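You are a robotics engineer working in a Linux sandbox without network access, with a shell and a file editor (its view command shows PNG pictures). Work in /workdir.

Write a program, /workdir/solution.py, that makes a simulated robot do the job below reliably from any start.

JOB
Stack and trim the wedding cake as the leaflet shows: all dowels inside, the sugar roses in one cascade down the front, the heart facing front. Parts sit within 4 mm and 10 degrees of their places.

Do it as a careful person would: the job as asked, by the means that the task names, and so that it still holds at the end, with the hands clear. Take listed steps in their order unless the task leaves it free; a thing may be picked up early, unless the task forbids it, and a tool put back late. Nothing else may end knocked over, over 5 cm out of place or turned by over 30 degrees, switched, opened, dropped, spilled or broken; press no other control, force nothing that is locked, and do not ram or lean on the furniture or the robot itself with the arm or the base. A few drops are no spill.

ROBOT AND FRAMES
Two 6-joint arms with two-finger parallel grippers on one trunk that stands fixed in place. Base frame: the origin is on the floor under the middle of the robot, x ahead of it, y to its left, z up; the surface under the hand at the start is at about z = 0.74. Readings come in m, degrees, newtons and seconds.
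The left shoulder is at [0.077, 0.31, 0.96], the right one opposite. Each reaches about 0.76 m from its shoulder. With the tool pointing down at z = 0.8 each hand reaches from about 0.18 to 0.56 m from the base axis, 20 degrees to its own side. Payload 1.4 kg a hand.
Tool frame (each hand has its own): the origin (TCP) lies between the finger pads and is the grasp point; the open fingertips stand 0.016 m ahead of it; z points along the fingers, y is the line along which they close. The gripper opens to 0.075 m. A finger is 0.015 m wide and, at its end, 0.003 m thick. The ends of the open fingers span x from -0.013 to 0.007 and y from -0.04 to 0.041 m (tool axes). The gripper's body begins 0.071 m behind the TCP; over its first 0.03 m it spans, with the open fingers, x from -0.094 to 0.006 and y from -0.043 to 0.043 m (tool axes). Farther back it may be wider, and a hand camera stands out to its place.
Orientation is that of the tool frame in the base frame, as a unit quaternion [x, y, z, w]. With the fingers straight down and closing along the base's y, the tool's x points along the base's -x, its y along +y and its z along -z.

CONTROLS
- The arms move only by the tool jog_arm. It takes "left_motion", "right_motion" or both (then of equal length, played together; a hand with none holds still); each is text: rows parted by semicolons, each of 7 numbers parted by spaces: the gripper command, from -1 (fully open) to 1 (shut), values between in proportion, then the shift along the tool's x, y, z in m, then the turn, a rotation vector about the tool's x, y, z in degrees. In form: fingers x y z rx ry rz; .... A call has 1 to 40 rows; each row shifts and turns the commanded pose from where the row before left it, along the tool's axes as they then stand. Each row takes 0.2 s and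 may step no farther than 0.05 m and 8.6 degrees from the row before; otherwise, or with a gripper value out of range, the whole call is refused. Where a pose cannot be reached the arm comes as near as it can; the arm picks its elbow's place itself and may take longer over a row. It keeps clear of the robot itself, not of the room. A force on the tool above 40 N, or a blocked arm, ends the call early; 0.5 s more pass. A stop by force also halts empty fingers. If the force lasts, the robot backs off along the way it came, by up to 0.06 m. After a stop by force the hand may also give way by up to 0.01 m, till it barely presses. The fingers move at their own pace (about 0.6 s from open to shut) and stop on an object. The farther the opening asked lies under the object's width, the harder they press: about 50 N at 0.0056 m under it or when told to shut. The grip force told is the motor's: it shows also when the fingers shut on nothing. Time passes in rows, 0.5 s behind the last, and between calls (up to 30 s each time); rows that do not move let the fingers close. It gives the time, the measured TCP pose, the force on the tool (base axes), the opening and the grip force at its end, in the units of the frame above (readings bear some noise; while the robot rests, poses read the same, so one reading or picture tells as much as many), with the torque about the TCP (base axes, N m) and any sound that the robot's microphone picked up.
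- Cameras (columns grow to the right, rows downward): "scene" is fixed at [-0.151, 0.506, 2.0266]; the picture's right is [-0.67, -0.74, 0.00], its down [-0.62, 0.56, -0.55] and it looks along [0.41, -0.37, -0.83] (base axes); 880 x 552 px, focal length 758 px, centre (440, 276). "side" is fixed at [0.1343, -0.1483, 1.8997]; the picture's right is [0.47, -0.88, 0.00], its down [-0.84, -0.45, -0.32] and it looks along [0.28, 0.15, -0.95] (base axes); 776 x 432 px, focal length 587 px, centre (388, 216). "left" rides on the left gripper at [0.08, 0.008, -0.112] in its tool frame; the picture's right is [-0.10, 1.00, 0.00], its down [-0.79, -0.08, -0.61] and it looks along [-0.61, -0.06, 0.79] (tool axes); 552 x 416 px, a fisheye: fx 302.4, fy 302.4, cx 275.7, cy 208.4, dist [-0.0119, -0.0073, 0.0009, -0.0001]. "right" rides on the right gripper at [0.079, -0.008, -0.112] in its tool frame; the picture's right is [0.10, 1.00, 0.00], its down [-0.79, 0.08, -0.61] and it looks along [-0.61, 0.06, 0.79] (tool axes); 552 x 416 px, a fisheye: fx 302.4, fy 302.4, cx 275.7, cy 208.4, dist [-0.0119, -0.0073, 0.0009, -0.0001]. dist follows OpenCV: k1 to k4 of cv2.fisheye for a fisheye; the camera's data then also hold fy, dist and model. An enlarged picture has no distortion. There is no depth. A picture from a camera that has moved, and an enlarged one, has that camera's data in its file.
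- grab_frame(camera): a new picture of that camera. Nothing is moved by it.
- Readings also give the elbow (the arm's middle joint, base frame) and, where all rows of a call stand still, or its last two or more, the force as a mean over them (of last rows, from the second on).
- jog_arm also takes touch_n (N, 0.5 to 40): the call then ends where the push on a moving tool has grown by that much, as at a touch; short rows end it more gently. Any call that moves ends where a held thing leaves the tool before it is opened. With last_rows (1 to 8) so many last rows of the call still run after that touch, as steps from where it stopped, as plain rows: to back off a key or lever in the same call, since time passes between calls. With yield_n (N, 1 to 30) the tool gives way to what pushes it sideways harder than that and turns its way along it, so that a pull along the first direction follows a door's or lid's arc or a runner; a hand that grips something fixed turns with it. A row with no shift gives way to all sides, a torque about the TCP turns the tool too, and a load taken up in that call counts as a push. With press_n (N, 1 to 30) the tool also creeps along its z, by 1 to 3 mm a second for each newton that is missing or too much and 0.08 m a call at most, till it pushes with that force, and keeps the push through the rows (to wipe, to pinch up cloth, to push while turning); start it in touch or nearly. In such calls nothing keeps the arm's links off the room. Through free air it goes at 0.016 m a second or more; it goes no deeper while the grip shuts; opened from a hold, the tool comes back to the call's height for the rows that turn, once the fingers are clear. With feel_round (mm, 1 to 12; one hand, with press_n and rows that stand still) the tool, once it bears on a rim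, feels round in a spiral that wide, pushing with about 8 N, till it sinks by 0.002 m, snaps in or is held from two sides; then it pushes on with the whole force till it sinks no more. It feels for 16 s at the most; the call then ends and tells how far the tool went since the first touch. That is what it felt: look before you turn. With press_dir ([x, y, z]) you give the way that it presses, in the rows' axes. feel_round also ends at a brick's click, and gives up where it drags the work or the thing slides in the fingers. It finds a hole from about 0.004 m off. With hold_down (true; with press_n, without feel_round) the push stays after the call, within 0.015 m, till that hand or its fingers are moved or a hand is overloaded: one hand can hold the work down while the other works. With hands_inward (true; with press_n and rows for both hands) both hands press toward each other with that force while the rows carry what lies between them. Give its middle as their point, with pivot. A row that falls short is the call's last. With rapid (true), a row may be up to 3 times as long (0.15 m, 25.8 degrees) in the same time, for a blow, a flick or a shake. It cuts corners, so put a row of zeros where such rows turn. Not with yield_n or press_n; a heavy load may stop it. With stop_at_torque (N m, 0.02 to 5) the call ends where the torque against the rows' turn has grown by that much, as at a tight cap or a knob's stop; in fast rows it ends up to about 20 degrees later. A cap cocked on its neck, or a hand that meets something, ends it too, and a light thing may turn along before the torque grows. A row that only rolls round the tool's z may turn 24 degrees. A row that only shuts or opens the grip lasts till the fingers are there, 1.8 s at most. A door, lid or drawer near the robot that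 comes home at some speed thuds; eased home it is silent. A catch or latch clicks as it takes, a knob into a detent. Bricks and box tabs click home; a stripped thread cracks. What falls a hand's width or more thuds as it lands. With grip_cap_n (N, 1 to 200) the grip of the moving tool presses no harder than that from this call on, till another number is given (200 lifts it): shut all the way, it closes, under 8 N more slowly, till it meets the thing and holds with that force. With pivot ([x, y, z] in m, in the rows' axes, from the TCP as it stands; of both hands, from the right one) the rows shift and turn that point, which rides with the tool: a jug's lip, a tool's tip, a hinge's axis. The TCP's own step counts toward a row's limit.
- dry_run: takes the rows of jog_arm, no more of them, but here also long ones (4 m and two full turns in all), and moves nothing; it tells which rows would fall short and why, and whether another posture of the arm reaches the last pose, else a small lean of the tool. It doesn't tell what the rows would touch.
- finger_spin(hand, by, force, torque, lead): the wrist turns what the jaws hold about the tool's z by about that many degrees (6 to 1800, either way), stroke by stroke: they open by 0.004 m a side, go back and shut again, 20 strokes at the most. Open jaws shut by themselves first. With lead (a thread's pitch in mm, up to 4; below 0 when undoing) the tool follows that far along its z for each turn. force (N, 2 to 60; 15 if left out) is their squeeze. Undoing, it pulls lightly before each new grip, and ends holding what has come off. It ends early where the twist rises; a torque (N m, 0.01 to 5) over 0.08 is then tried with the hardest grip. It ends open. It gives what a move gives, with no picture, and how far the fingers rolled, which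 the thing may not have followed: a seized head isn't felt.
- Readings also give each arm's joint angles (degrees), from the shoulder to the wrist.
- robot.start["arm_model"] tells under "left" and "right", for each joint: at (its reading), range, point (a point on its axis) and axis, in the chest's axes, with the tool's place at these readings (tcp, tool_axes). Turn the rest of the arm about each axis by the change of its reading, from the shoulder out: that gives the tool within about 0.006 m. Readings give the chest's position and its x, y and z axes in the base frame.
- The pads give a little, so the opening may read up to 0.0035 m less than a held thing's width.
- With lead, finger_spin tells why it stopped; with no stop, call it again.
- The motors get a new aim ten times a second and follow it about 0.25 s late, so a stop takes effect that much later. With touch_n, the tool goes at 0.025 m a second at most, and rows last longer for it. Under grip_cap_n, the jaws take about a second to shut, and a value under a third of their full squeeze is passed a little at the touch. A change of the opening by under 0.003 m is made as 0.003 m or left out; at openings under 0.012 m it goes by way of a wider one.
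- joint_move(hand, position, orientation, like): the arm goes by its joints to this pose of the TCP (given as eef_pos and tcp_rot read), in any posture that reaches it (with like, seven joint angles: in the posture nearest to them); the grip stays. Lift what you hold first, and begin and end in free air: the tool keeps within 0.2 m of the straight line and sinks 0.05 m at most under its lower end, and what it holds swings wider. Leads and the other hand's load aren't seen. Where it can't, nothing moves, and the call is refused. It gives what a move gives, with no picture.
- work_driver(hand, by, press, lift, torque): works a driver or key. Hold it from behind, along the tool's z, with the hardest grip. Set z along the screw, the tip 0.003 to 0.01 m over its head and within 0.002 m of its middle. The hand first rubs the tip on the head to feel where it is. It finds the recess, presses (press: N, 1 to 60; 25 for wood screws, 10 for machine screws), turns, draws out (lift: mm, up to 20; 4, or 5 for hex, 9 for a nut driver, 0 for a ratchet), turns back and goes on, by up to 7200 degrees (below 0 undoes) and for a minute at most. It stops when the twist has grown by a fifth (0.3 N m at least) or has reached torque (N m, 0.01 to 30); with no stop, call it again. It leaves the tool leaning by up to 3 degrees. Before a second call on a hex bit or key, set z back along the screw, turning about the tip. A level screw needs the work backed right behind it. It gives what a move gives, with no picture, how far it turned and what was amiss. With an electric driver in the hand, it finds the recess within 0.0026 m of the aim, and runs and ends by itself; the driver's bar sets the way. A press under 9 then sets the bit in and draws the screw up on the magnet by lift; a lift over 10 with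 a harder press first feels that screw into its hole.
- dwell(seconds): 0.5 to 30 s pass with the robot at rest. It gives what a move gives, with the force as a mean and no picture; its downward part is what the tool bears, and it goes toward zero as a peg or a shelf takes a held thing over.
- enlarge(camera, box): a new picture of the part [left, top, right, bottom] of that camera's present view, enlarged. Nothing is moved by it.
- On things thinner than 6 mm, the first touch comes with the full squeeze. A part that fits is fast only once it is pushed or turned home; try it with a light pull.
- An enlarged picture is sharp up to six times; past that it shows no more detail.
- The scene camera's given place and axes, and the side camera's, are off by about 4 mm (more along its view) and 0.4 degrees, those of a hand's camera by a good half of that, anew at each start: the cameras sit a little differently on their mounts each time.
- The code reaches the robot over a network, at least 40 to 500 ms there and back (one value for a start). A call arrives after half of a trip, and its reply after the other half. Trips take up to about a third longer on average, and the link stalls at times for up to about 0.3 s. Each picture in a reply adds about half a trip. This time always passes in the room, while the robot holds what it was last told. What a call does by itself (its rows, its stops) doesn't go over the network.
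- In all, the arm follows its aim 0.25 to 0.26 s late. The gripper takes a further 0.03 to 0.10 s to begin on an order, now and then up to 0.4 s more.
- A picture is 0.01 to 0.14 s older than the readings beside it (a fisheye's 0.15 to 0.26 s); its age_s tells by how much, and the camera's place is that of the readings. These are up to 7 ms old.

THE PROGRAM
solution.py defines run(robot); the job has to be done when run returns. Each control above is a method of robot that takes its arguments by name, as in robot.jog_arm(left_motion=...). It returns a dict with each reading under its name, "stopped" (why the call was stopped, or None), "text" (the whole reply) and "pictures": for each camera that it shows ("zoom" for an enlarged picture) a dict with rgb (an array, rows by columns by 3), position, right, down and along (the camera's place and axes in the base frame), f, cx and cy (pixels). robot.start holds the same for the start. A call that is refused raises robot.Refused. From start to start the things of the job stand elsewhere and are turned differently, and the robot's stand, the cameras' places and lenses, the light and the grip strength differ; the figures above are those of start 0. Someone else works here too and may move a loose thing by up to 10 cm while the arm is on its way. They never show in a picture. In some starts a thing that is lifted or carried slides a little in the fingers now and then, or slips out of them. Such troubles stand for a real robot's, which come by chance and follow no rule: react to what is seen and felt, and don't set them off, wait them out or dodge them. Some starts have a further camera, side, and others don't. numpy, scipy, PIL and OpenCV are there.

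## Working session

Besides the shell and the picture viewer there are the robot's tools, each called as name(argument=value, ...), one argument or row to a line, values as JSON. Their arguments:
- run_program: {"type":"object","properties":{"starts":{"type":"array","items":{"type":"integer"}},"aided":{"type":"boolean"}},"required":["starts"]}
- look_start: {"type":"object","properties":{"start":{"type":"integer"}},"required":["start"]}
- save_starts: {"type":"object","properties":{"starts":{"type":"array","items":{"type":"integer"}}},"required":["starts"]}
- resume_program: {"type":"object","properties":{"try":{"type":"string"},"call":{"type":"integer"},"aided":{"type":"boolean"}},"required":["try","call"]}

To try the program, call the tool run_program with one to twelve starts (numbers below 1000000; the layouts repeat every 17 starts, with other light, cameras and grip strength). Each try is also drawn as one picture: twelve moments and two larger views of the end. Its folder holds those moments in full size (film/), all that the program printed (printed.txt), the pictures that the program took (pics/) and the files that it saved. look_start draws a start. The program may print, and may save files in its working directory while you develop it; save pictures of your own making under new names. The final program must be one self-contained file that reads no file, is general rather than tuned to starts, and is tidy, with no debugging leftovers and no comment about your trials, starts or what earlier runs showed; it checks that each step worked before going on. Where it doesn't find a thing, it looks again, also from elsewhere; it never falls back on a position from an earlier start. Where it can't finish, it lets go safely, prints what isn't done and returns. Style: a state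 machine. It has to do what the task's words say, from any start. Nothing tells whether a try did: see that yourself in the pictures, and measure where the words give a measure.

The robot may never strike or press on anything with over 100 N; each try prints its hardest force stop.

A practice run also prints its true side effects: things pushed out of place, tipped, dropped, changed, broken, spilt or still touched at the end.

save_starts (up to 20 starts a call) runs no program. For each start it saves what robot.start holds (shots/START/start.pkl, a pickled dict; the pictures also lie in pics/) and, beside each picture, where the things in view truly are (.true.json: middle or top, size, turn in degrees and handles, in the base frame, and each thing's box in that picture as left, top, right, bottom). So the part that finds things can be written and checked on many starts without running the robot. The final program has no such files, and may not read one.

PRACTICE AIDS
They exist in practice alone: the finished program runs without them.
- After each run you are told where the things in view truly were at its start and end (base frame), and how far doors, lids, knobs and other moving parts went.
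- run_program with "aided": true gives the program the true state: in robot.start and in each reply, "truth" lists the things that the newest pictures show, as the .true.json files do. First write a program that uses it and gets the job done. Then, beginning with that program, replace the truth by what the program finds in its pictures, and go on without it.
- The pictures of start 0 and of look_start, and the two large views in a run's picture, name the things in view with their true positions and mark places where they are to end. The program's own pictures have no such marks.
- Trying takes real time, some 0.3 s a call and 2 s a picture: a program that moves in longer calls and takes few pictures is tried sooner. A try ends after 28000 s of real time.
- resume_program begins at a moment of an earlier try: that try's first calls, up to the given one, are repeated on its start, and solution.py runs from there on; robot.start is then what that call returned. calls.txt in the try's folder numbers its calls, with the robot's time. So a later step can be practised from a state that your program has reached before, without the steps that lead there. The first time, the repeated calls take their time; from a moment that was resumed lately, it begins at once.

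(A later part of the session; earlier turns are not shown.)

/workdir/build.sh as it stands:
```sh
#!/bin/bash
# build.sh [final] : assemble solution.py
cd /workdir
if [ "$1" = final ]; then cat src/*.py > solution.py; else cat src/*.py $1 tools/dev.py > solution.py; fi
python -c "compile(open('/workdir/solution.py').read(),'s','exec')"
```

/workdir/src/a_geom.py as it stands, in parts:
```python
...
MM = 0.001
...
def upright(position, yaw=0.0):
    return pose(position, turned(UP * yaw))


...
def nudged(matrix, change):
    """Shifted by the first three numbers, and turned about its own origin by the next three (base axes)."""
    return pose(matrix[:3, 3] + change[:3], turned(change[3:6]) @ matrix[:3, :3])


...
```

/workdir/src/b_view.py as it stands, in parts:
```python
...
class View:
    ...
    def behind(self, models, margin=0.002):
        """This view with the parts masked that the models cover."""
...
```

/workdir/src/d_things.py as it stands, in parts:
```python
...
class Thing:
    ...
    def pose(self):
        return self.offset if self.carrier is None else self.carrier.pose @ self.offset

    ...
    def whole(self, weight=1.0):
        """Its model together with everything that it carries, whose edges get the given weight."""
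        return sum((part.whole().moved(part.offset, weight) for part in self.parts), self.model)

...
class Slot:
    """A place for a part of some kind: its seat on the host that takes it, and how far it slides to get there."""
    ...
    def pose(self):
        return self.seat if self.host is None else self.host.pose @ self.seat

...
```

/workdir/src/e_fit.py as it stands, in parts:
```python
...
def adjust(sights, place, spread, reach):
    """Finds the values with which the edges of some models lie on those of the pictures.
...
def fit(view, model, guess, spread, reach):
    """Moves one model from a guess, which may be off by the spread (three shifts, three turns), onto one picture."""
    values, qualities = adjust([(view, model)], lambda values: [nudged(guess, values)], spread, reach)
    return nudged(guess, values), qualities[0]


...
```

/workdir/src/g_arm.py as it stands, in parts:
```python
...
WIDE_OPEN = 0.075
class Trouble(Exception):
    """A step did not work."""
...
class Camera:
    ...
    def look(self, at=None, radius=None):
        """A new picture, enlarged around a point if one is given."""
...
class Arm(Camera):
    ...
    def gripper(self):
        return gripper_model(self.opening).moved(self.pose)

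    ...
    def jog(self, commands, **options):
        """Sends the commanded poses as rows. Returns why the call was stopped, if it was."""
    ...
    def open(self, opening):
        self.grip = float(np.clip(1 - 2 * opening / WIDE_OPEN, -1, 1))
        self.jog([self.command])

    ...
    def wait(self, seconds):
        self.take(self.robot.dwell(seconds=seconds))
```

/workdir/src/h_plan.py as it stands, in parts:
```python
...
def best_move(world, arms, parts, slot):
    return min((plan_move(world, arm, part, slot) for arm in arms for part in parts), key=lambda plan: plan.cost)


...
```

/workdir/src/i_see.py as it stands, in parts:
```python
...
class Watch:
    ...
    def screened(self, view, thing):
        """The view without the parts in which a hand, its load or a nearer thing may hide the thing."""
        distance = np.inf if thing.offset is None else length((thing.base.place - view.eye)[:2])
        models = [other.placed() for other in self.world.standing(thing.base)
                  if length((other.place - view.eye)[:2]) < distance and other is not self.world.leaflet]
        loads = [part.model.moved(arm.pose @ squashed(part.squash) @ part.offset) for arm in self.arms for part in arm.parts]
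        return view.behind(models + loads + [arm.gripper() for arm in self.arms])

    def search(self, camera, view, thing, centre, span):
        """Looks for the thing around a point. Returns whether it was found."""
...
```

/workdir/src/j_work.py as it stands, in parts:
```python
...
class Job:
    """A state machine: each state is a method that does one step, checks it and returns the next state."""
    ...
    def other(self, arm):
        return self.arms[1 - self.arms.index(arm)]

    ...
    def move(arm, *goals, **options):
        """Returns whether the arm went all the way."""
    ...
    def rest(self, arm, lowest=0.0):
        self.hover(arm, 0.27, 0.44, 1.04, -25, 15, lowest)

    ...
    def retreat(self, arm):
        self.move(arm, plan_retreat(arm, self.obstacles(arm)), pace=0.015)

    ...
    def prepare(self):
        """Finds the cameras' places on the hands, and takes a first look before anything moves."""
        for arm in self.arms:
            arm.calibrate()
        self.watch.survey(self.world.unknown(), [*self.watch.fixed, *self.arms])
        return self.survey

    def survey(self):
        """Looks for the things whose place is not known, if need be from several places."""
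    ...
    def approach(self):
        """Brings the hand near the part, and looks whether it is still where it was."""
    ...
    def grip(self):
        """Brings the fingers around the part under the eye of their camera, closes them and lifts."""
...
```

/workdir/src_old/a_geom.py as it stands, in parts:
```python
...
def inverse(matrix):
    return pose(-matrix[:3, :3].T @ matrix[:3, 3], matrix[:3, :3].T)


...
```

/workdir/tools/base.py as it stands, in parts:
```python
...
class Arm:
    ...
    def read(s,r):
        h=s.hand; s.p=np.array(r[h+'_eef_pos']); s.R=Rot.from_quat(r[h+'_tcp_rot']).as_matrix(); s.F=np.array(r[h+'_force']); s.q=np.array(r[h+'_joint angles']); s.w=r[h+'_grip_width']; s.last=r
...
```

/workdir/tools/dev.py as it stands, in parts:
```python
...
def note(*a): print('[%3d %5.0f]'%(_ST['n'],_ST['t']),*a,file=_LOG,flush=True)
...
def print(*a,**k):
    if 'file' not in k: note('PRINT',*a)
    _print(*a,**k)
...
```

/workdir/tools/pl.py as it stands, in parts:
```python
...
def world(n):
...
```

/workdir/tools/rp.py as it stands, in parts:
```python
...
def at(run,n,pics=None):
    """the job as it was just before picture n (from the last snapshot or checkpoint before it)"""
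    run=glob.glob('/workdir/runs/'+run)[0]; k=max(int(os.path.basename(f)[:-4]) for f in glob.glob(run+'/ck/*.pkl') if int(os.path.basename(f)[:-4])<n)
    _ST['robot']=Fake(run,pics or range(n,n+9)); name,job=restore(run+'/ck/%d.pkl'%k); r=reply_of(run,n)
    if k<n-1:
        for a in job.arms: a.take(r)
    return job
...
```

View /workdir/my/m1.png

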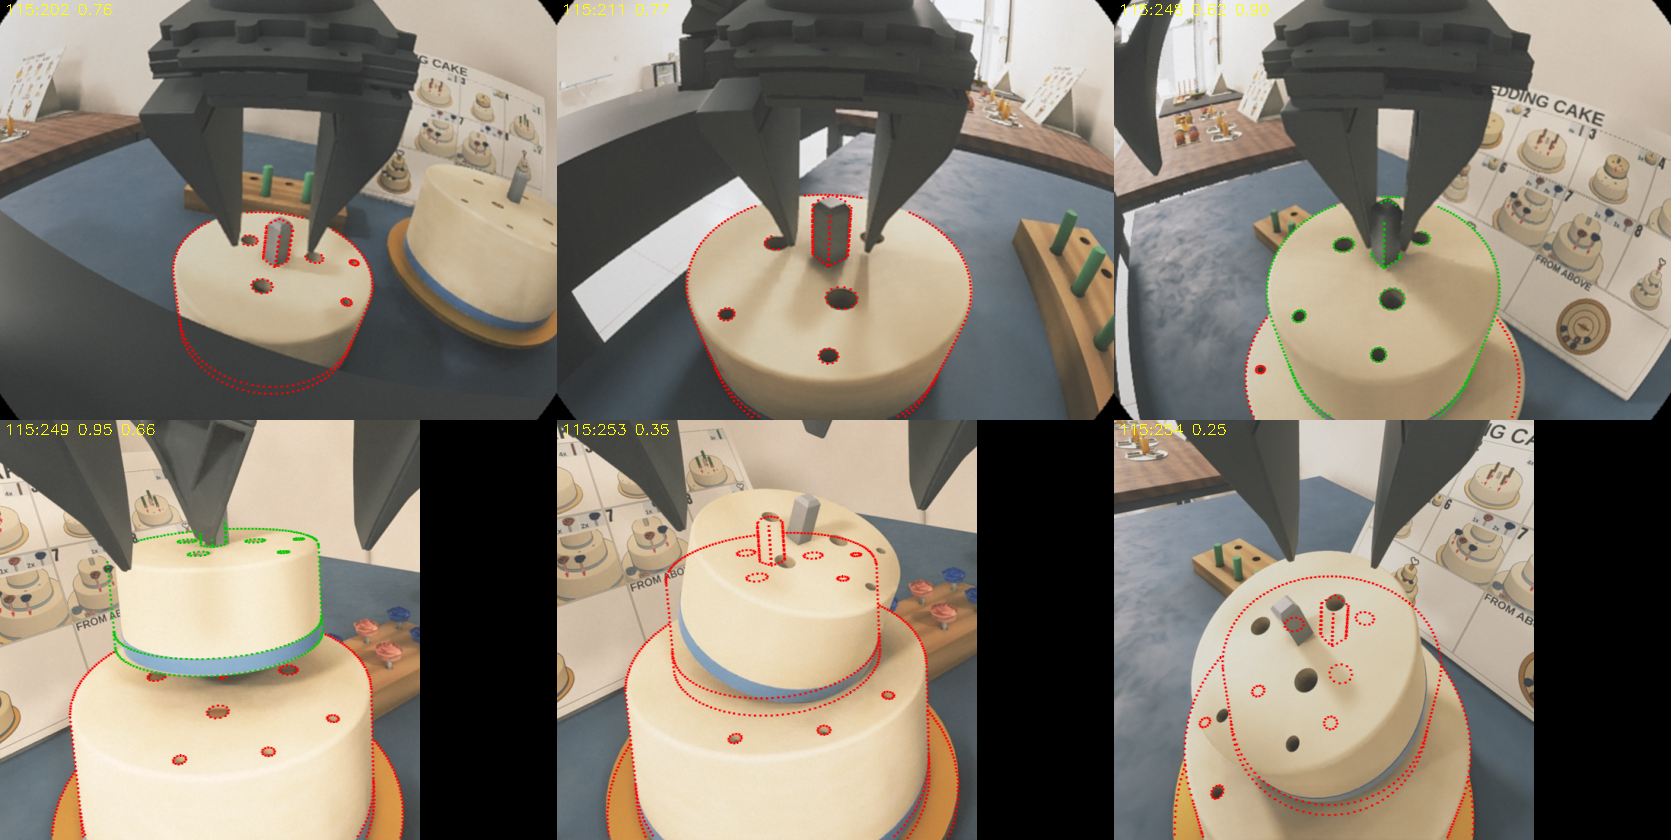

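```bash
cd /workdir; cat tools/ovm.py | head -30; python tools/sm.py '039*' '037*' '036*' | grep -E "^#| (met|smt) .*q[0-9]" | grep -v "q99" | cut -c1-90; grep -n "===== release" -B4 runs/039_start118/log.txt | grep -A3 -B1 "sq 0.8" | cut -c1-170
```

```text
"""ovm.py cols size run:n run:n ... : pictures from several runs with fitted edges"""
import sys,pickle,glob,cv2,numpy as np
sys.path.insert(0,'/workdir/tools'); from mont import mont; from ov import pic_files
ims=[]; S=int(sys.argv[2])
for a in sys.argv[3:]:
    r,ns=a.split(':'); run=glob.glob('/workdir/runs/'+r)[0]; F=pickle.load(open(run+'/fits.pkl','rb')); P=pic_files(run)
    for n in map(int,ns.split(',')):
        if n not in P: print('no picture',a,n); continue
        im=cv2.imread(P[n]); k=S/max(im.shape[1],im.shape[0]*4/3); im=cv2.resize(im,None,fx=k,fy=k,interpolation=cv2.INTER_AREA if k<1 else cv2.INTER_CUBIC); L=F.get(n,[])
        if any(l[2]>1 for l in L): L=[l for l in L if l[2]>1][:2]
        elif L: L=[max(L,key=lambda x:x[0])]
        for (q,u,_),c in zip(L,[(0,0,255),(0,200,0)]):
            for p in u.astype(float): cv2.circle(im,tuple(np.round(((p+.5)*k-.5)*16).astype(int)),9,c,-1,cv2.LINE_AA,4)
        if P[n].endswith(('left.png','right.png','zoom.png')) and '-' not in sys.argv[1]: im=im[::-1,::-1].copy()
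        cv2.putText(im,'%s:%d '%(r[-3:],n)+' '.join('%.2f'%l[0] for l in L),(4,14),0,0.5,(0,255,255),1); ims.append(im)
cv2.imwrite('/workdir/my/m1.png',mont(ims[:16],abs(int(sys.argv[1]))))
# 036_start103
169 met L [-0.4 0.5 -2. ] t1.0 y1.7 n5 e1 q92/91/67/64 seek1 h0.93@0.0
329 smt R [0.4 -0.5 -1.9] t2.4 y4.0 n4 e1 q70/92/82/79 h0.88@-0.0
# 036_start104
199 met R [0.5 0.3 -1.7] t1.7 y1.6 n4 e1 q95/95/68/75 h0.95@-0.0
369 smt R [-0.4 0. -1.2] t0.3 y-1.7 n8 e1 q41/93/89/90 seek1 h0.95@0.0
# 036_start105
251 met R [0.1 0. -1.9] t0.6 y1.8 n4 e1 q92/93/63/71 h0.98@-0.1
412 smt R [0.2 -0.1 -1.8] t2.2 y4.4 n7 e1 q65/94/78/84 h0.95@-0.0
# 036_start107
169 met L [-0.3 -0.3 -1.6] t1.0 y-0.4 n5 e1 q85/90/93/90 h0.97@-0.1
326 smt R [0.4 -0.1 -1.5] t0.5 y-1.0 n4 e1 q84/93/69/78 h0.95@0.1
# 036_start108
164 met L [0.7 0.6 -2.1] t1.5 y-0.4 n4 e1 q90/87/60/73 h0.96@-0.1
316 smt R [0.1 -0. -1.9] t0.6 y-0.2 n5 e1 q90/96/84/92 h0.94@0.0
# 036_start109
217 met L [0.3 -0.4 -1.9] t1.2 y0.3 n5 e1 q92/92/62/82 h0.96@-0.1
366 smt R [0.1 0.1 -1.8] t0.5 y-1.2 n5 e1 q85/93/86/92 h0.94@0.0
# 037_start108
168 met L [0.6 0.3 -2.2] t2.1 y-1.0 n4 e1 q92/89/51/76 h0.94@-0.1
337 smt R [0.4 -0. -1.6] t1.1 y0.7 n4 e1 q88/93/88/93 h0.94@-0.0
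# 037_start110
193 met R [0.9 0.5 -1.8] t1.0 y1.6 n4 e1 q91/94/55/66 seek1 h0.96@-0.1
# 037_start111
204 met L [1. -1. -0.7] t1.1 y0.8 n5 e1 q53/92/89/75 h0.79@-0.2
364 smt R [0.4 -0.1 -1.7] t1.0 y-3.1 n7 e1 q63/92/66/74 h0.96@-0.0
# 037_start112
172 met L [0. 0.1 -2.1] t0.7 y-0.3 n6 e1 q89/91/86/64 seek1 h0.96@-0.0
336 smt R [-0.1 0.1 -1.7] t2.5 y-0.2 n4 e1 q87/92/83/92 h0.96@0.1
# 037_start113
230 met R [0.7 -0.4 -1.9] t1.9 y0.5 n5 e1 q87/91/61/87 h0.97@-0.0
394 smt R [0.2 0. -1.6] t0.4 y0.7 n4 e1 q86/92/89/91 h0.93@0.1
# 037_start114
196 met R [0.7 0.2 -1.8] t1.4 y1.2 n5 e1 q90/92/60/75 h0.97@-0.1
361 smt R [0.3 0. -1.8] t0.9 y-1.8 n4 e1 q81/92/77/73 h0.94@0.0
# 039_start110
184 met R [0.5 0.2 -1.8] t0.2 y0.6 n9 e2 q90/93/61/86 h0.98@-0.0
374 smt R [0.3 -0.3 -1.7] t2.3 y0.4 n6 e1 q78/93/87/87 h0.95@-0.0
# 039_start113
210 met R [0.5 0.7 -1.8] t2.9 y2.2 n7 e1 q88/92/46/76 h0.98@-0.1
436 smt R [0.4 -0.2 -1.8] t0.6 y2.5 n4 e1 q85/94/81/92 h0.94@0.1
# 039_start115
202 met R [0. 0.3 -0.6] t0.2 y-0.4 n6 e1 q61/91/86/57 seek5 h0.12@21.4 h0.09@23.8 h0.08@18
# 039_start116
245 met L [-0.1 -0.7 -1.8] t1.2 y-0.6 n4 e1 q90/92/62/75 h0.96@-0.1
# 039_start117
202 met L [0.7 -0.5 -1.2] t0.8 y0.6 n6 e1 q91/91/95/68 seek1 h0.88@-0.2
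475 smt L [-0.3 -0.3 -1.5] t1.1 y1.6 n7 e1 q62/89/94/86 h0.89@0.1
# 039_start118
186 met L [1.3 0.7 -2.5] t1.2 y-0.5 n5 e1 q65/91/92/76 h0.93@-0.2
342 smt R [-0.1 0.4 -1.7] t0.7 y-1.6 n4 e1 q71/94/78/66 seek1 h0.96@0.0
275-[224   297]   go left 1 [444.5   2.7 960.8] [-45.  27.] err [ 1.4 -0.5 -0.3] 0.5 w 14.0 F [-0.5  0.5 -3.9]
276-[226   297] see_together q [67 91 94 84] sq 0.841 off [-0.8  0.5 22. ] lean 28.5 H [ 0.1  0.1 -0. ]
277-[226   297] miss [ 1.3  0.7 -2.5] tilt 1.2 yaw -0.5
278:[226   297] ===== release
--
--
474-[382   512] SEEK [8.4 9.4 7.8 6.7] [8.7 9.4 7.7 7. ]
475-[382   512] see_together q [84 94 78 66] sq 0.810 off [ 0.5  0.9 19. ] lean 32.4 H [ 0.1 -0.1 -0.4]
476-[382   512] miss [-0.1  0.4 -1.7] tilt 0.7 yaw -1.6
477:[382   512] ===== release
--
```

```bash
cd /workdir; for r in 036_start103 037_start112 039_start117 039_start118; do awk '/plan medium tier True/{c=1} c&&/===== release/{print FILENAME, prev; exit} {prev=$0}' runs/$r/log.txt | cut -c1-60; done; python tools/ovm.py 2 1000 039_start115:249,234 039_start118:226 
```

```text
runs/036_start103/log.txt [211   225] miss [-0.4  0.5 -2. ] 
runs/037_start112/log.txt [217   351] miss [ 0.   0.1 -2.1] 
runs/039_start117/log.txt [249   268] miss [ 0.7 -0.5 -1.2] 
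runs/039_start118/log.txt [226   297] miss [ 1.3  0.7 -2.5] 
```

View /workdir/my/m1.png

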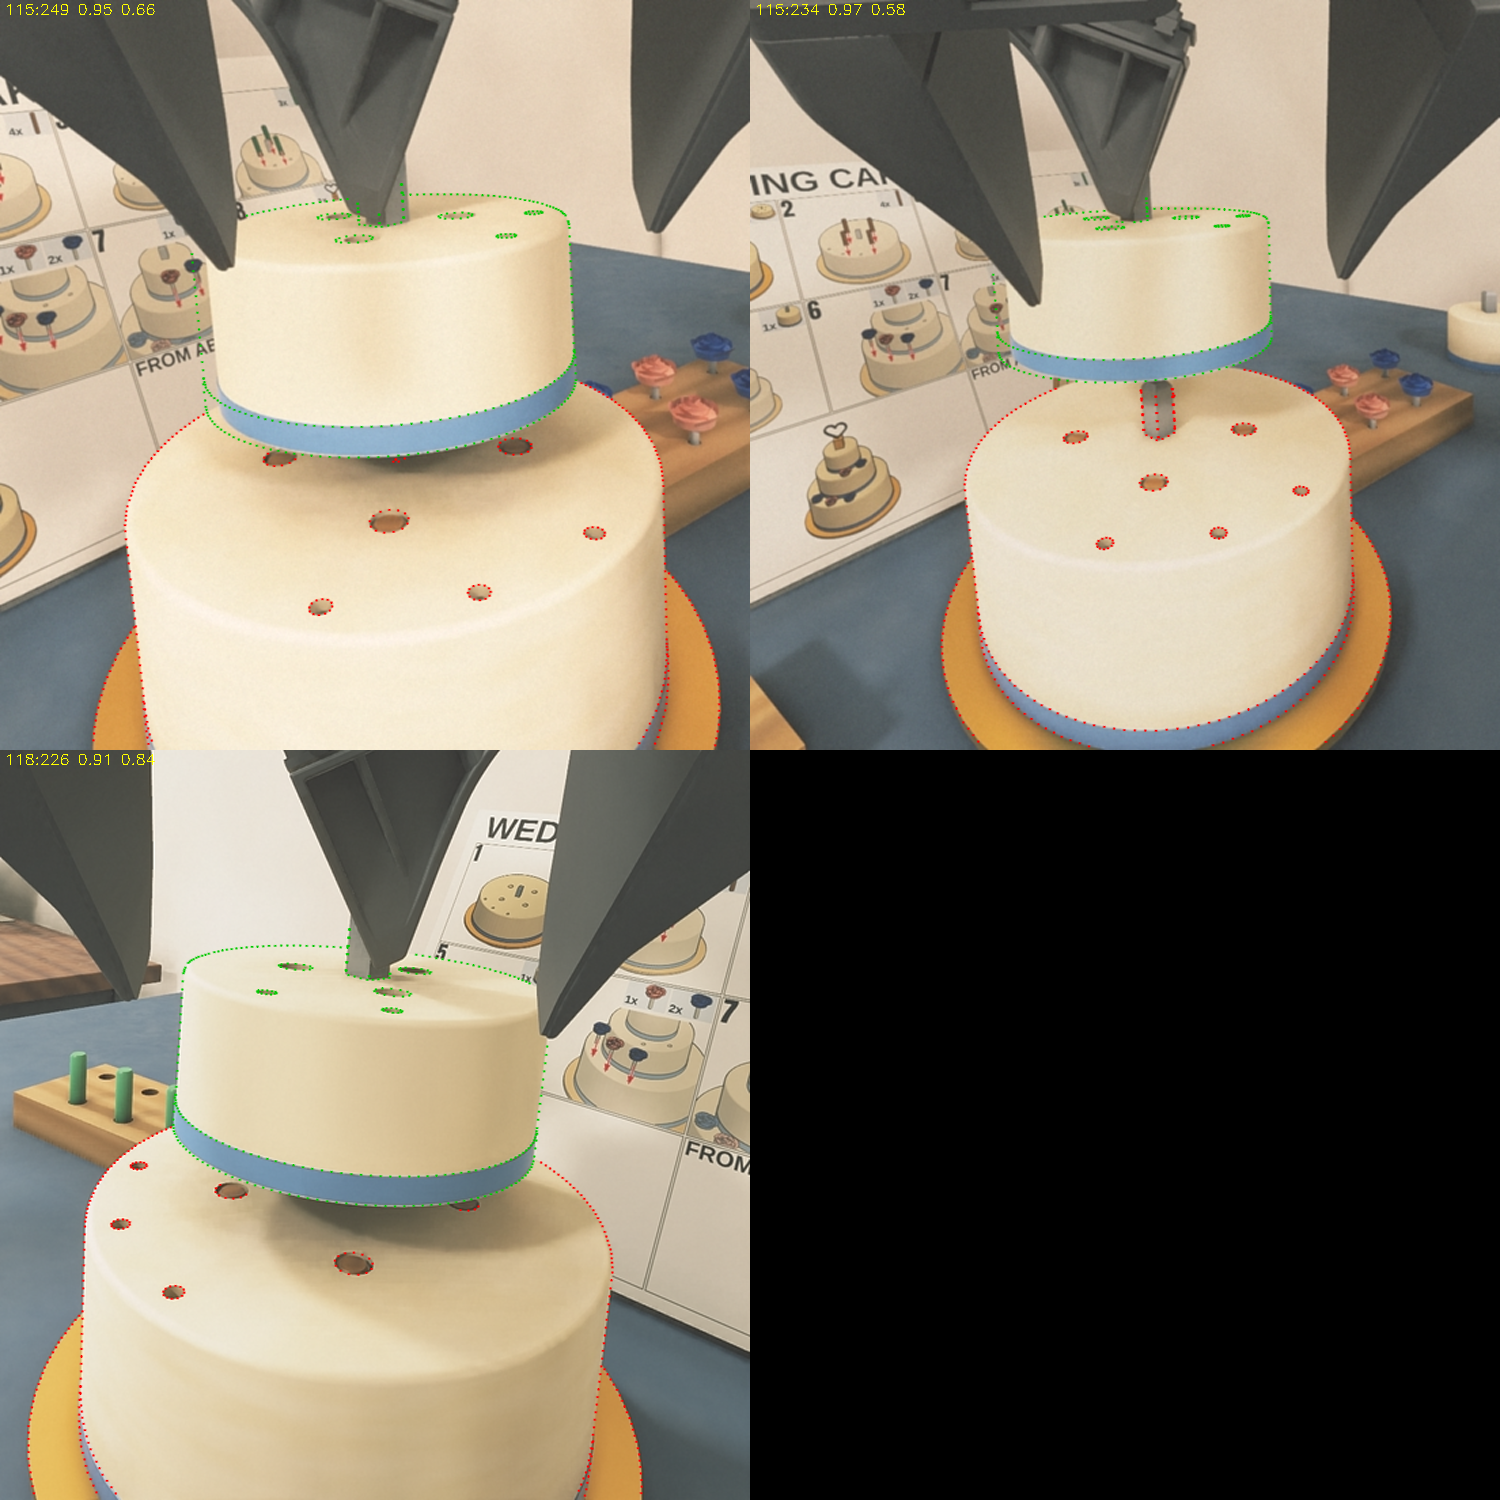

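```bash
cd /workdir; cat > tools/dent.py <<'E'
"""residual squash of tiers along both diagonals, from the pictures taken after they were set"""
exec(open('/workdir/tools/rp.py').read())
for run in sorted(sum((glob.glob('/workdir/runs/'+a) for a in sys.argv[1:]),[])):
    L=open(run+'/log.txt').read().split('\n'); kind=None; W=[]; cur=[]; out=run[-12:]
    for l in L:
        if '] plan ' in l:
            k=l.split('] plan ')[1].split()[0]
            if cur: W.append(cur)
            if k!=kind: W=[]
            kind=k; cur=[]
        if kind in('medium','small'):
            m=re.search(r'close \w+ w ([\d.]+)',l)
            if m: cur.append(float(m.group(1))); nclose=len(cur)
            m=re.search(r'  go .* w ([\d.]+)',l)
            if m and cur and float(m.group(1))<16: cur.append(float(m.group(1)))
            if 'heights' in l and float(re.search(r'best (\S+)',l).group(1))>.5:
                n=int(l[1:4]); job=at(run.split('/')[-1],n); part,slot=job.part,job.slot; cam=job.other(job.arm)
                view=cam.look(slot.mouth,max(.06,1.7*part.radius)); cake=job.world.large
                view.move(cake.pose@inverse(fit(job.watch.screened(view,cake),cake.whole(),cake.pose,(.002,)*3+(.3,)*3,.004)[0]))
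                D=upright((0,0,0),45)
                def place(v): return [nudged(slot.pose,v)@D@np.diag([1+v[6],1+v[7],1,1])@inverse(D)]
                v,q=adjust([(view.behind([a.gripper() for a in job.arms]),part.model)],place,(.0007,.0007,.0005,.3,.3,2,.03,.03),.006)
                out+=' | %s '%kind[:3]+' '.join('%.1f/%.1f'%(w[0],min(w)) for w in W+[cur])+' n%d: %+.3f %+.3f q%.2f'%(nclose,v[6],v[7],q[0])
    print(out)
E
python tools/dent.py '036*' '037*' '039*'
```

```text
036_start103 | med 16.7/13.9 n6: +0.000 -0.001 q0.93 | sma 15.6/13.3 n7: +0.002 -0.007 q0.89
036_start104 | med 16.1/13.4 n7: +0.001 -0.025 q0.98 | sma 13.9/13.4 n7: +0.001 +0.000 q0.95
036_start105 | med 16.2/13.9 16.2/13.7 n5: +0.001 -0.008 q0.98 | sma 15.3/13.7 n5: +0.001 -0.001 q0.94
036_start107 | med 16.0/13.8 n6: -0.005 +0.001 q0.97 | sma 16.1/13.7 n6: +0.002 -0.004 q0.95
036_start108 | med 16.7/13.9 n5: -0.002 +0.000 q0.95 | sma 14.6/13.6 n5: +0.001 -0.001 q0.94
036_start109 | med 16.6/13.9 16.4/13.9 n5: -0.004 -0.000 q0.96 | sma 14.7/13.7 n5: +0.003 -0.008 q0.95
037_start108 | med 16.3/13.9 n5: -0.002 +0.000 q0.94 | sma 15.6/13.6 n6: +0.000 -0.002 q0.94
037_start110 | med 16.0/13.8 n5: -0.000 -0.006 q0.96
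037_start111 | med 16.6/13.7 15.8/13.7 n6: +0.002 -0.015 q0.96 | sma 15.1/13.7 n6: +0.001 -0.005 q0.96
037_start112 | med 16.1/13.6 n6: -0.002 +0.000 q0.96 | sma 15.6/13.6 n6: +0.002 -0.002 q0.96
037_start113 | med 16.1/13.9 16.3/0.0 16.3/13.9 n5: +0.000 -0.005 q0.97 | sma 14.9/13.4 n6: +0.003 -0.014 q0.95
037_start114 | med 16.5/13.7 15.4/13.7 n6: +0.000 -0.013 q0.98 | sma 15.8/13.7 n6: +0.001 -0.003 q0.95
039_start110 | med 16.0/13.8 n5: +0.000 -0.003 q0.98 | sma 15.0/13.5 n6: +0.001 -0.005 q0.95
039_start113 | med 16.1/13.7 16.3/13.9 n5: -0.001 -0.005 q0.98 | sma 14.9/13.7 n5: +0.002 -0.006 q0.94
039_start115
039_start116 | med 16.2/13.6 n7: -0.008 +0.001 q0.96
039_start117 | med 16.0/13.6 n7: -0.021 +0.001 q0.96 | sma 15.2/14.0 n1: +0.005 +0.003 q0.90
039_start118 | med 16.0/13.8 16.3/14.0 n5: -0.002 -0.008 q0.97 | sma 14.0/13.5 n6: +0.002 -0.008 q0.95
```

```bash
cd /workdir; ls -t x/ src_old; grep -l "grip_cap\|close(" x/*.py; grep -n "def squeeze" -A14 src_old/v1[0-4]/j_work.py 2>/dev/null | head -60; sed -n '/^183 /p;/^195 /p;/^196 /p' runs/039_start115/texts.txt | cut -c1-1500
```

```text
src_old:
v23
v22
v21
v20
c_model.py
b_view.py
a_geom.py

x/:
body.py
e4.py
e3.py
e2.py
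e1.py
x/e2.py
183 jog_arm None time: 232.7 // left_eef_pos: [0.2766, 0.4457, 1.0376] // left_tcp_rot: [0.208, 0.971, -0.036, 0.11] // left_force: [-1.1, -2.3, -1.8] // left_mean force: [-1.29, -2.19, -2.02] // left_torque: [-0.02, -0.02, 0.05] // left_grip_width: 0.0299 // left_finger_force: 0.2 // left_joint angles: [-33.5, -1.3, 0.0, 91.5, 83.8, 78.1, -57.0] // left_elbow: [0.072, 0.308, 1.2239] // right_eef_pos: [0.2643, 0.168, 0.8263] // right_tcp_rot: [0.908, -0.354, -0.199, -0.107] // right_force: [-0.4, -2.6, 1.8] // right_mean force: [-0.05, -1.02, 1.1] // right_torque: [0.08, -0.01, 0.01] // right_grip_width: 0.0166 // right_finger_force: 3.6 // right_joint angles: [63.1, 53.1, 0.0, 62.2, 54.0, 66.1, -72.1] // right_elbow: [0.1638, -0.0938, 1.1179] // right joints allow a turn about the tool's z of: [190.0, -40.0] // chest position: [0.0001, 0.0002, 0.9601] // chest axes: [[1.0, 0.0, 0.0], [0.0, 1.0, 0.0], [0.0, 0.0, 1.0]]
195 jog_arm None time: 249.1 // left_eef_pos: [0.2767, 0.4464, 1.0376] // left_tcp_rot: [0.207, 0.972, -0.035, 0.11] // left_force: [-1.1, -1.2, -1.5] // left_mean force: [-1.36, -1.72, -1.63] // left_torque: [0.0, -0.01, 0.02] // left_grip_width: 0.0299 // left_finger_force: 0.0 // left_joint angles: [-33.6, -1.2, 0.0, 91.4, 83.8, 78.1, -57.1] // left_elbow: [0.072, 0.308, 1.2239] // right_eef_pos: [0.2644, 0.1681, 0.8263] // right_tcp_rot: [0.908, -0.354, -0.198, -0.107] // right_force: [1.6, 1.9, 2.2] // right_mean force: [1.86, 2.49, 2.87] // right_torque: [-0.1, 0.03, 0.06] // right_grip_width: 0.0139 // right_finger_force: 8.8 // right_joint angles: [63.2, 53.1, 0.0, 62.3, 53.9, 66.1, -72.0] // right_elbow: [0.1638, -0.0939, 1.1189] // right joints allow a turn about the tool's z of: [190.0, -40.0] // chest position: [0.0001, 0.0002, 0.9601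] // chest axes: [[1.0, 0.0, 0.0], [0.0, 1.0, 0.0], [0.0, 0.0, 1.0]]
196 dwell None time: 250.7 // left_eef_pos: [0.2768, 0.4465, 1.0377] // left_tcp_rot: [0.207, 0.972, -0.035, 0.11] // left_force: [-1.2, -0.9, -1.4] // left_mean force: [-1.16, -1.64, -1.6] // left_torque: [0.02, -0.05, 0.05] // left_grip_width: 0.0299 // left_finger_force: 0.1 // left_joint angles: [-33.6, -1.2, 0.0, 91.4, 83.8, 78.1, -57.1] // left_elbow: [0.072, 0.308, 1.2239] // right_eef_pos: [0.2644, 0.1681, 0.8263] // right_tcp_rot: [0.908, -0.354, -0.198, -0.107] // right_force: [1.5, 2.4, 2.7] // right_mean force: [1.77, 2.01, 2.26] // right_torque: [-0.1, 0.15, 0.02] // right_grip_width: 0.0135 // right_finger_force: 7.5 // right_joint angles: [63.2, 53.1, 0.0, 62.3, 53.9, 66.1, -72.0] // right_elbow: [0.1638, -0.0939, 1.1189] // chest position: [0.0001, 0.0002, 0.9601] // chest axes: [[1.0, 0.0, 0.0], [0.0, 1.0, 0.0], [0.0, 0.0, 1.0]]
```

```bash
cd /workdir; cat x/e2.py; for r in 039_start115 039_start117 039_start118 037_start114; do awk '/plan medium/{c=1} c&&/===== grip/{print FILENAME, $0; exit}' runs/$r/log.txt; done; python - <<'E'
import re,glob
for r in ['039_start115','039_start118','039_start117','036_start104']:
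    out=[]
    for l in open('/workdir/runs/%s/texts.txt'%r):
        for s in('left','right'):
            m=re.search(s+r'_grip_width: ([\d.]+) // '+s+r'_finger_force: ([\d.]+)',l)
            if m and 0.0125<float(m.group(1))<0.017: out.append('%s:%.1f/%s'%(l.split()[1][0],1000*float(m.group(1)),m.group(2)))
    print(r,' '.join(out[:44]))
E
```

```text
TARGET={102:(13.7,14.4),103:(13.7,14.0),104:(13.4,13.7),107:(13.1,13.4),105:(14.0,13.1),106:(12.8,14.8)}
_close0=Arm.close; _NOW={}
def _close(arm,force):
    cap=5.0; target=_NOW['t']
    for i in range(14):
        _close0(arm,cap); w0=arm.opening; arm.wait(1.0); note('R','cap %.1f w %.1f %.1f f %.1f'%(cap,w0*1000,arm.opening*1000,_ST['last'][arm.name+'_finger_force']))
        if arm.opening*1000<=target+0.05: break
        cap+=1.0 if arm.opening*1000>target+0.5 else 0.5
Arm.close=_close
def run(robot):
    import os
    n=int(os.getcwd().split('start')[-1].split('/')[0]) if 'start' in os.getcwd() else None
    note('cwd',os.getcwd())
    job=Job(robot); job.prepare(); job.survey(); W=job.world
    key=tuple(np.round(W.large.place[:2]*20).astype(int))+tuple(np.round(W.medium.place[:2]*100).astype(int))
    refs={102:(.388,.21),103:(.319,.457),104:(.36,.12),105:(.3,.215),106:(.323,.122),107:(.38,.254)}
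    n=min(refs,key=lambda k:length(W.medium.place[:2]-refs[k])); note('start',n)
    for part,target in zip((W.medium,W.small),TARGET[n]):
        _NOW['t']=target; note('R',part.name,target)
        for _ in range(2):
            slot=Slot(part.name,None,part.pose); plan=best_move(W,job.arms,[part],slot)
            _,job.arm,job.part,job.slot,job.grasp,job.spin=plan
            if job.approach().__name__=='grip': break
        arm=job.arm
        try:
            job.grip(); home=arm.pose
            def m(tag): job.watch.see_held(arm,part); note('R',tag,'t %.0f w %.1f sq %.3f z %.1f lean %.1f'%(_ST['t'],arm.opening*1000,part.squash,inverse(part.offset)[2,3]*1000,180-tilt_of(part.offset)))
            m('lift')
            up=within_reach(arm,raised(home,0.15))
            job.move(arm,up,up@pose(axes=turned([0,0,0])),pace=0.035); m('up')
            job.move(arm,pose(up[:3,3])@upright((-.03,0,0),30*np.sign(arm.root[1])*-1)@pose(-up[:3,3])@up,up,pace=0.035); m('turn')
            arm.wait(15); m('wait')
            job.move(arm,home,pace=0.035); m('down')
            job.set_down(); job.release()
            for k in range(2):
                view=arm.look(); G=pose(part.place,turned(UP*heading_and_lean(arm.pose)[0]))
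                T,q=fit(job.watch.screened(arm,view,part),part.model.moved(inverse(G)@part.pose),G,(0.005,)*3+(2,)*3,0.008,0.03); note('R resid %.3f q %.2f'%(length(T[:3,1]),q)); arm.wait(10)
        except Trouble as e:
            note('R',e); arm.open(0.04)
            if part.carrier is arm: part.put(slot.seat)
            arm.load=0
        job.rest(arm)
runs/039_start115/log.txt [175   223] ===== grip
runs/039_start117/log.txt [204   221] ===== grip
runs/039_start118/log.txt [163   213] ===== grip
runs/037_start114/log.txt [171   218] ===== grip
039_start115 j:16.6/3.6 d:15.6/2.0 j:15.6/1.4 d:15.6/1.7 j:15.5/2.1 d:15.5/2.1 j:15.2/3.7 d:15.0/2.4 j:14.7/4.0 d:14.6/3.5 j:14.4/4.5 d:14.4/4.6 j:13.9/8.8 d:13.5/7.5 j:13.4/6.3 j:13.4/6.4 j:13.8/8.8 j:16.1/7.6 d:15.3/2.4 j:14.7/2.9 d:14.8/2.8 j:14.8/3.2 d:14.8/3.5 j:14.8/2.8 d:14.8/2.9 j:14.6/4.8 d:14.6/3.8 j:14.3/5.1 d:14.2/4.2 j:13.7/8.3 d:13.4/6.4 j:13.3/6.7 j:13.3/6.5 j:13.3/6.8 j:13.3/6.1 j:13.3/6.5 j:13.3/6.1 j:13.3/6.2 j:13.3/6.6 j:13.4/6.7 j:14.2/0.0
039_start118 j:16.0/7.0 d:15.2/2.7 j:14.7/2.7 d:14.7/3.2 j:14.7/3.1 d:14.7/2.9 j:14.5/3.6 d:14.5/4.0 j:14.0/7.0 d:13.8/6.2 j:13.8/6.1 j:13.8/6.0 j:14.3/8.2 j:16.3/5.0 d:15.0/2.5 j:15.0/2.7 d:15.0/2.2 j:15.0/2.6 d:15.0/2.8 j:15.0/4.1 d:14.7/3.3 j:14.3/7.8 d:14.0/6.3 j:14.0/5.9 j:14.0/5.7 j:14.0/6.0 j:14.0/5.8 j:14.0/5.6 j:14.0/5.1 j:14.0/6.4 j:14.0/6.4 j:15.0/0.1 j:14.0/3.5 d:14.3/3.8 j:14.3/4.3 d:14.3/4.4 j:14.3/4.2 d:14.3/4.4 j:14.3/4.4 d:14.3/4.8 j:14.3/4.1 d:14.3/4.2 j:13.5/6.9 d:13.5/6.6
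039_start117 j:16.0/6.9 d:15.2/21.2 j:14.8/2.2 d:14.8/2.6 j:14.8/3.0 d:14.8/3.2 j:14.8/3.0 d:14.8/3.1 j:14.4/4.5 d:14.4/4.0 j:14.4/5.0 d:14.4/3.8 j:13.6/8.1 d:13.6/6.3 j:13.6/6.2 j:13.6/6.6 j:13.6/6.2 j:13.6/6.3 j:13.6/6.8 j:13.6/6.2 j:13.6/6.4 j:13.6/6.1 j:13.6/6.6 j:13.6/0.0 j:15.2/1.2 d:14.0/4.9 j:14.0/4.6 j:14.0/4.7 j:14.0/4.0 j:14.0/5.1 j:14.0/4.8 j:14.0/4.1 j:14.0/4.3 j:14.0/5.1 j:14.0/4.4 j:14.0/4.3 j:14.0/0.0
036_start104 j:16.1/7.5 d:15.4/2.9 j:14.9/2.9 d:14.9/2.9 j:14.9/2.7 d:14.9/2.8 j:14.9/3.1 d:14.9/2.9 j:14.6/4.7 d:14.4/3.7 j:14.4/4.1 d:14.4/4.0 j:13.9/7.4 d:13.7/6.7 j:13.4/6.0 j:13.4/5.8 j:13.4/5.9 j:13.4/6.5 j:13.4/6.1 j:13.4/6.5 j:13.7/6.6 j:13.7/0.1 j:13.9/20.8 d:14.2/4.3 j:14.2/4.9 d:14.2/4.0 j:14.2/4.2 d:14.2/4.2 j:14.2/4.6 d:14.2/4.6 j:14.2/4.1 d:14.2/4.8 j:14.2/4.5 d:14.2/4.7 j:13.4/8.1 d:13.4/8.0 j:13.4/7.9 j:13.4/7.5 j:13.4/7.0 j:13.4/7.4 j:13.4/7.4 j:13.4/7.0 j:13.4/7.4 j:13.4/7.5
```

```bash
cd /workdir; cat > x/e5.py <<'E'
def _squeeze(job):
    arm=job.arm; out=[]
    def rd(): return '%.1f/%.1f'%(arm.opening*1000,_ST['last'][arm.name+'_finger_force'])
    for cap in (200,12):
      for target in (14.4,14.0,13.7,13.4):
        arm.open(0.02); arm.grip=1-2*target*MM/WIDE_OPEN; arm.jog([arm.command],grip_cap_n=cap); a=rd(); arm.wait(1); out.append('%d %.1f: %s %s'%(cap,target,a,rd()))
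    for target in (13.1,12.8):
        arm.open(0.02); arm.grip=1-2*target*MM/WIDE_OPEN; arm.jog([arm.command],grip_cap_n=12); a=rd(); arm.wait(1); out.append('%d %.1f: %s %s'%(cap,target,a,rd()))
    note('R',job.part.name,' | '.join(out))
    raise Trouble('done')
Job.squeeze=_squeeze
def run(robot):
    job=Job(robot); job.prepare(); job.survey(); W=job.world
    for part in (W.medium,W.small):
        for _ in range(3):
            slot=Slot(part.name,None,part.pose); plan=best_move(W,job.arms,[part],slot)
            _,job.arm,job.part,job.slot,job.grasp,job.spin=plan
            if job.approach().__name__=='grip': break
        try: job.grip()
        except Trouble as e: job.arm.open(0.04); job.retreat(job.arm)
        job.rest(job.arm)
E
./build.sh x/e5.py
```

```text
(no output)
```

run_program(
  starts=[115,104,117],
)

```text
start 115: the program ran to its end; ended at 126 s after 95 calls; force stops 0; side effects: tier middle broken; tier top broken; picture: runs/040_start115/film.png
truly, at the start (base frame, m): long dowel middle [0.477, 0.302, 0.786], turned -79.0 degrees; long dowel middle [0.487, 0.253, 0.786], turned -79.0 degrees; long dowel middle [0.496, 0.204, 0.786], turned -79.0 degrees; long dowel middle [0.505, 0.155, 0.786], turned -79.0 degrees; medium cake tier middle [0.272, 0.156, 0.786], turned 89.0 degrees; short dowel middle [0.433, 0.269, 0.777], turned -79.0 degrees; short dowel middle [0.442, 0.22, 0.777], turned -79.0 degrees; short dowel middle [0.451, 0.17, 0.777], turned -79.0 degrees; small cake tier middle [0.396, -0.544, 0.78], turned -47.0 degrees; blue sugar rose middle [0.451, -0.249, 0.775], turned -99.0 degrees; pink sugar rose middle [0.441, -0.308, 0.775], turned -99.0 degrees; blue sugar rose middle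 [0.432, -0.367, 0.775], turned -99.0 degrees; pink sugar rose middle [0.393, -0.27, 0.775], turned -99.0 degrees; blue sugar rose middle [0.383, -0.329, 0.775], turned -99.0 degrees; heart topper middle [0.265, -0.412, 0.78], turned 87.0 degrees; large cake tier middle [0.4, -0.05, 0.81], turned -90.0 degrees
truly, at the end (base frame, m): long dowel middle [0.477, 0.302, 0.786], turned -79.0 degrees; long dowel middle [0.487, 0.253, 0.786], turned -79.0 degrees; long dowel middle [0.496, 0.204, 0.786], turned -79.0 degrees; long dowel middle [0.505, 0.155, 0.786], turned -79.0 degrees; medium cake tier middle [0.272, 0.156, 0.786], turned 89.0 degrees; short dowel middle [0.433, 0.269, 0.777], turned -79.0 degrees; short dowel middle [0.442, 0.22, 0.777], turned -79.0 degrees; short dowel middle [0.451, 0.17, 0.777], turned -79.0 degrees; small cake tier middle [0.396, -0.544, 0.78], turned -47.0 degrees; blue sugar rose middle [0.451, -0.249, 0.775], turned -99.0 degrees; pink sugar rose middle [0.441, -0.308, 0.775], turned -99.0 degrees; blue sugar rose middle [0.432, -0.367, 0.775], turned -99.0 degrees; pink sugar rose middle [0.393, -0.27, 0.775], turned -99.0 degrees; blue sugar rose middle [0.383, -0.329, 0.775], turned -99.0 degrees; heart topper middle [0.265, -0.412, 0.78], turned 87.0 degrees; sugar flower block middle [0.415, -0.304, 0.754], turned -99.0 degrees

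start 104: the program ran to its end; ended at 137 s after 102 calls; force stops 0; side effects: tier middle broken; tier top broken; picture: runs/040_start104/film.png
truly, at the start (base frame, m): long dowel middle [0.616, 0.224, 0.786], turned -100.0 degrees; long dowel middle [0.607, 0.175, 0.786], turned -100.0 degrees; long dowel middle [0.598, 0.126, 0.786], turned -100.0 degrees; long dowel middle [0.589, 0.077, 0.786], turned -100.0 degrees; medium cake tier middle [0.36, 0.12, 0.786], turned -84.0 degrees; short dowel middle [0.562, 0.208, 0.777], turned -100.0 degrees; short dowel middle [0.554, 0.159, 0.777], turned -100.0 degrees; short dowel middle [0.545, 0.11, 0.777], turned -100.0 degrees; small cake tier middle [0.315, -0.431, 0.78], turned -31.0 degrees; blue sugar rose middle [0.529, -0.319, 0.775], turned -115.0 degrees; pink sugar rose middle [0.504, -0.373, 0.775], turned -115.0 degrees; blue sugar rose middle [0.478, -0.427, 0.775], turned -115.0 degrees; pink sugar rose middle [0.468, -0.323, 0.775], turned -115.0 degrees; blue sugar rose middle [0.442, -0.377, 0.775], turned -115.0 degrees; heart topper middle [0.588, -0.499, 0.78], turned 169.0 degrees; large cake tier middle [0.45, -0.1, 0.81], turned -90.0 degrees
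truly, at the end (base frame, m): long dowel middle [0.616, 0.224, 0.786], turned -100.0 degrees; long dowel middle [0.607, 0.175, 0.786], turned -100.0 degrees; long dowel middle [0.598, 0.126, 0.786], turned -100.0 degrees; long dowel middle [0.589, 0.077, 0.786], turned -100.0 degrees; medium cake tier middle [0.36, 0.12, 0.786], turned -84.0 degrees; short dowel middle [0.562, 0.208, 0.777], turned -100.0 degrees; short dowel middle [0.554, 0.159, 0.777], turned -100.0 degrees; short dowel middle [0.545, 0.11, 0.777], turned -100.0 degrees; small cake tier middle [0.314, -0.432, 0.78], turned -31.0 degrees; blue sugar rose middle [0.529, -0.319, 0.775], turned -115.0 degrees; pink sugar rose middle [0.504, -0.373, 0.775], turned -115.0 degrees; blue sugar rose middle [0.478, -0.427, 0.775], turned -115.0 degrees; pink sugar rose middle [0.468, -0.323, 0.775], turned -115.0 degrees; blue sugar rose middle [0.442, -0.377, 0.775], turned -115.0 degrees; heart topper middle [0.588, -0.499, 0.78], turned 169.0 degrees; sugar flower block middle [0.48, -0.361, 0.754], turned -115.0 degrees

start 117: the program ran to its end; ended at 126 s after 106 calls; force stops 0; side effects: tier middle broken; tier top broken; picture: runs/040_start117/film.png
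truly, at the start (base frame, m): long dowel middle [0.555, 0.382, 0.786], turned -70.0 degrees; long dowel middle [0.572, 0.335, 0.786], turned -70.0 degrees; long dowel middle [0.588, 0.288, 0.786], turned -70.0 degrees; long dowel middle [0.605, 0.241, 0.786], turned -70.0 degrees; medium cake tier middle [0.373, 0.23, 0.786], turned -109.0 degrees; short dowel middle [0.516, 0.341, 0.777], turned -70.0 degrees; short dowel middle [0.533, 0.294, 0.777], turned -70.0 degrees; short dowel middle [0.55, 0.247, 0.777], turned -70.0 degrees; small cake tier middle [0.318, -0.101, 0.78], turned -5.0 degrees; blue sugar rose middle [0.491, -0.2, 0.775], turned -81.0 degrees; pink sugar rose middle [0.5, -0.26, 0.775], turned -81.0 degrees; blue sugar rose middle [0.51, -0.319, 0.775], turned -81.0 degrees; pink sugar rose middle [0.442, -0.239, 0.775], turned -81.0 degrees; blue sugar rose middle [0.452, -0.298, 0.775], turned -81.0 degrees; heart topper middle [0.575, -0.428, 0.78], turned 86.0 degrees; sugar flower block middle [0.474, -0.264, 0.754], turned -81.0 degrees
truly, at the end (base frame, m): long dowel middle [0.555, 0.382, 0.786], turned -70.0 degrees; long dowel middle [0.572, 0.335, 0.786], turned -70.0 degrees; long dowel middle [0.588, 0.288, 0.786], turned -70.0 degrees; long dowel middle [0.605, 0.241, 0.786], turned -70.0 degrees; medium cake tier middle [0.372, 0.231, 0.786], turned -109.0 degrees; short dowel middle [0.516, 0.341, 0.777], turned -70.0 degrees; short dowel middle [0.533, 0.294, 0.777], turned -70.0 degrees; short dowel middle [0.55, 0.247, 0.777], turned -70.0 degrees; small cake tier middle [0.319, -0.102, 0.78], turned -5.0 degrees; blue sugar rose middle [0.491, -0.2, 0.775], turned -81.0 degrees; pink sugar rose middle [0.5,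 -0.26, 0.775], turned -81.0 degrees; blue sugar rose middle [0.51, -0.319, 0.775], turned -81.0 degrees; pink sugar rose middle [0.442, -0.239, 0.775], turned -81.0 degrees; blue sugar rose middle [0.452, -0.298, 0.775], turned -81.0 degrees; heart topper middle [0.575, -0.428, 0.78], turned 86.0 degrees; sugar flower block middle [0.474, -0.264, 0.754], turned -81.0 degrees
```

```bash
cd /workdir; grep -h "] R " runs/040*/log.txt
```

```text
[ 57    66] R medium tier 200 14.4: 15.6/12.0 14.4/5.1 | 200 14.0: 14.6/20.0 13.9/0.0 | 200 13.7: 13.9/0.0 13.9/0.1 | 200 13.4: 13.0/0.1 13.0/0.1 | 12 14.4: 13.9/0.0 13.9/0.2 | 12 14.0: 13.9/0.0 13.9/0.0 | 12 13.7: 13.9/0.0 13.9/0.0 | 12 13.4: 13.9/0.0 13.9/0.1 | 12 13.1: 13.2/0.7 13.0/0.1 | 12 12.8: 14.4/0.0 14.4/0.0
[ 99   127] R small tier 200 14.4: 15.4/6.4 14.9/2.8 | 200 14.0: 15.1/12.5 13.9/4.9 | 200 13.7: 13.4/0.1 13.4/0.0 | 200 13.4: 13.4/0.1 13.4/0.1 | 12 14.4: 14.4/0.1 14.4/0.1 | 12 14.0: 14.4/0.0 14.4/0.0 | 12 13.7: 14.4/0.2 14.4/0.1 | 12 13.4: 13.4/0.0 13.4/0.0 | 12 13.1: 13.4/0.0 13.4/0.2 | 12 12.8: 13.4/0.1 13.4/0.1
[ 50    63] R medium tier 200 14.4: 15.5/12.4 14.2/5.1 | 200 14.0: 14.7/7.3 14.2/4.7 | 200 13.7: 14.7/12.9 13.7/0.1 | 200 13.4: 13.7/0.0 13.7/0.0 | 12 14.4: 15.7/0.1 15.7/0.0 | 12 14.0: 13.7/0.1 13.7/0.1 | 12 13.7: 13.7/0.1 13.7/0.0 | 12 13.4: 13.7/0.0 13.7/0.0 | 12 13.1: 13.7/0.0 13.7/0.0 | 12 12.8: 13.7/0.1 13.7/0.1
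[ 92   119] R small tier 200 14.4: 15.3/10.2 14.3/4.5 | 200 14.0: 14.4/17.8 14.0/0.1 | 200 13.7: 14.0/0.0 14.0/0.0 | 200 13.4: 13.1/0.0 13.1/0.2 | 12 14.4: 14.0/0.1 14.0/0.1 | 12 14.0: 13.1/0.1 13.1/0.2 | 12 13.7: 14.4/0.0 14.4/0.2 | 12 13.4: 14.4/0.1 14.4/0.1 | 12 13.1: 14.4/0.0 14.4/0.1 | 12 12.8: 13.4/0.0 13.4/0.1
[ 61    65] R medium tier 200 14.4: 11.6/55.9 14.4/0.0 | 200 14.0: 14.4/0.1 14.4/0.1 | 200 13.7: 13.6/0.1 13.6/0.0 | 200 13.4: 13.6/0.1 13.6/0.0 | 12 14.4: 14.4/0.0 14.4/0.1 | 12 14.0: 14.8/0.1 14.8/0.1 | 12 13.7: 13.6/0.1 13.6/0.1 | 12 13.4: 12.8/1.2 12.8/0.9 | 12 13.1: 14.0/0.2 14.0/0.1 | 12 12.8: 14.0/0.0 14.0/0.0
[103   118] R small tier 200 14.4: 10.4/55.6 14.8/0.0 | 200 14.0: 13.6/0.0 13.6/0.1 | 200 13.7: 13.6/0.1 13.6/0.0 | 200 13.4: 13.6/0.1 13.6/0.0 | 12 14.4: 16.0/0.0 16.0/0.0 | 12 14.0: 14.0/0.0 14.0/0.1 | 12 13.7: 14.0/0.0 14.0/0.0 | 12 13.4: 13.2/0.0 13.2/0.2 | 12 13.1: 14.4/0.0 14.4/0.0 | 12 12.8: 13.2/0.0 13.2/0.2
```

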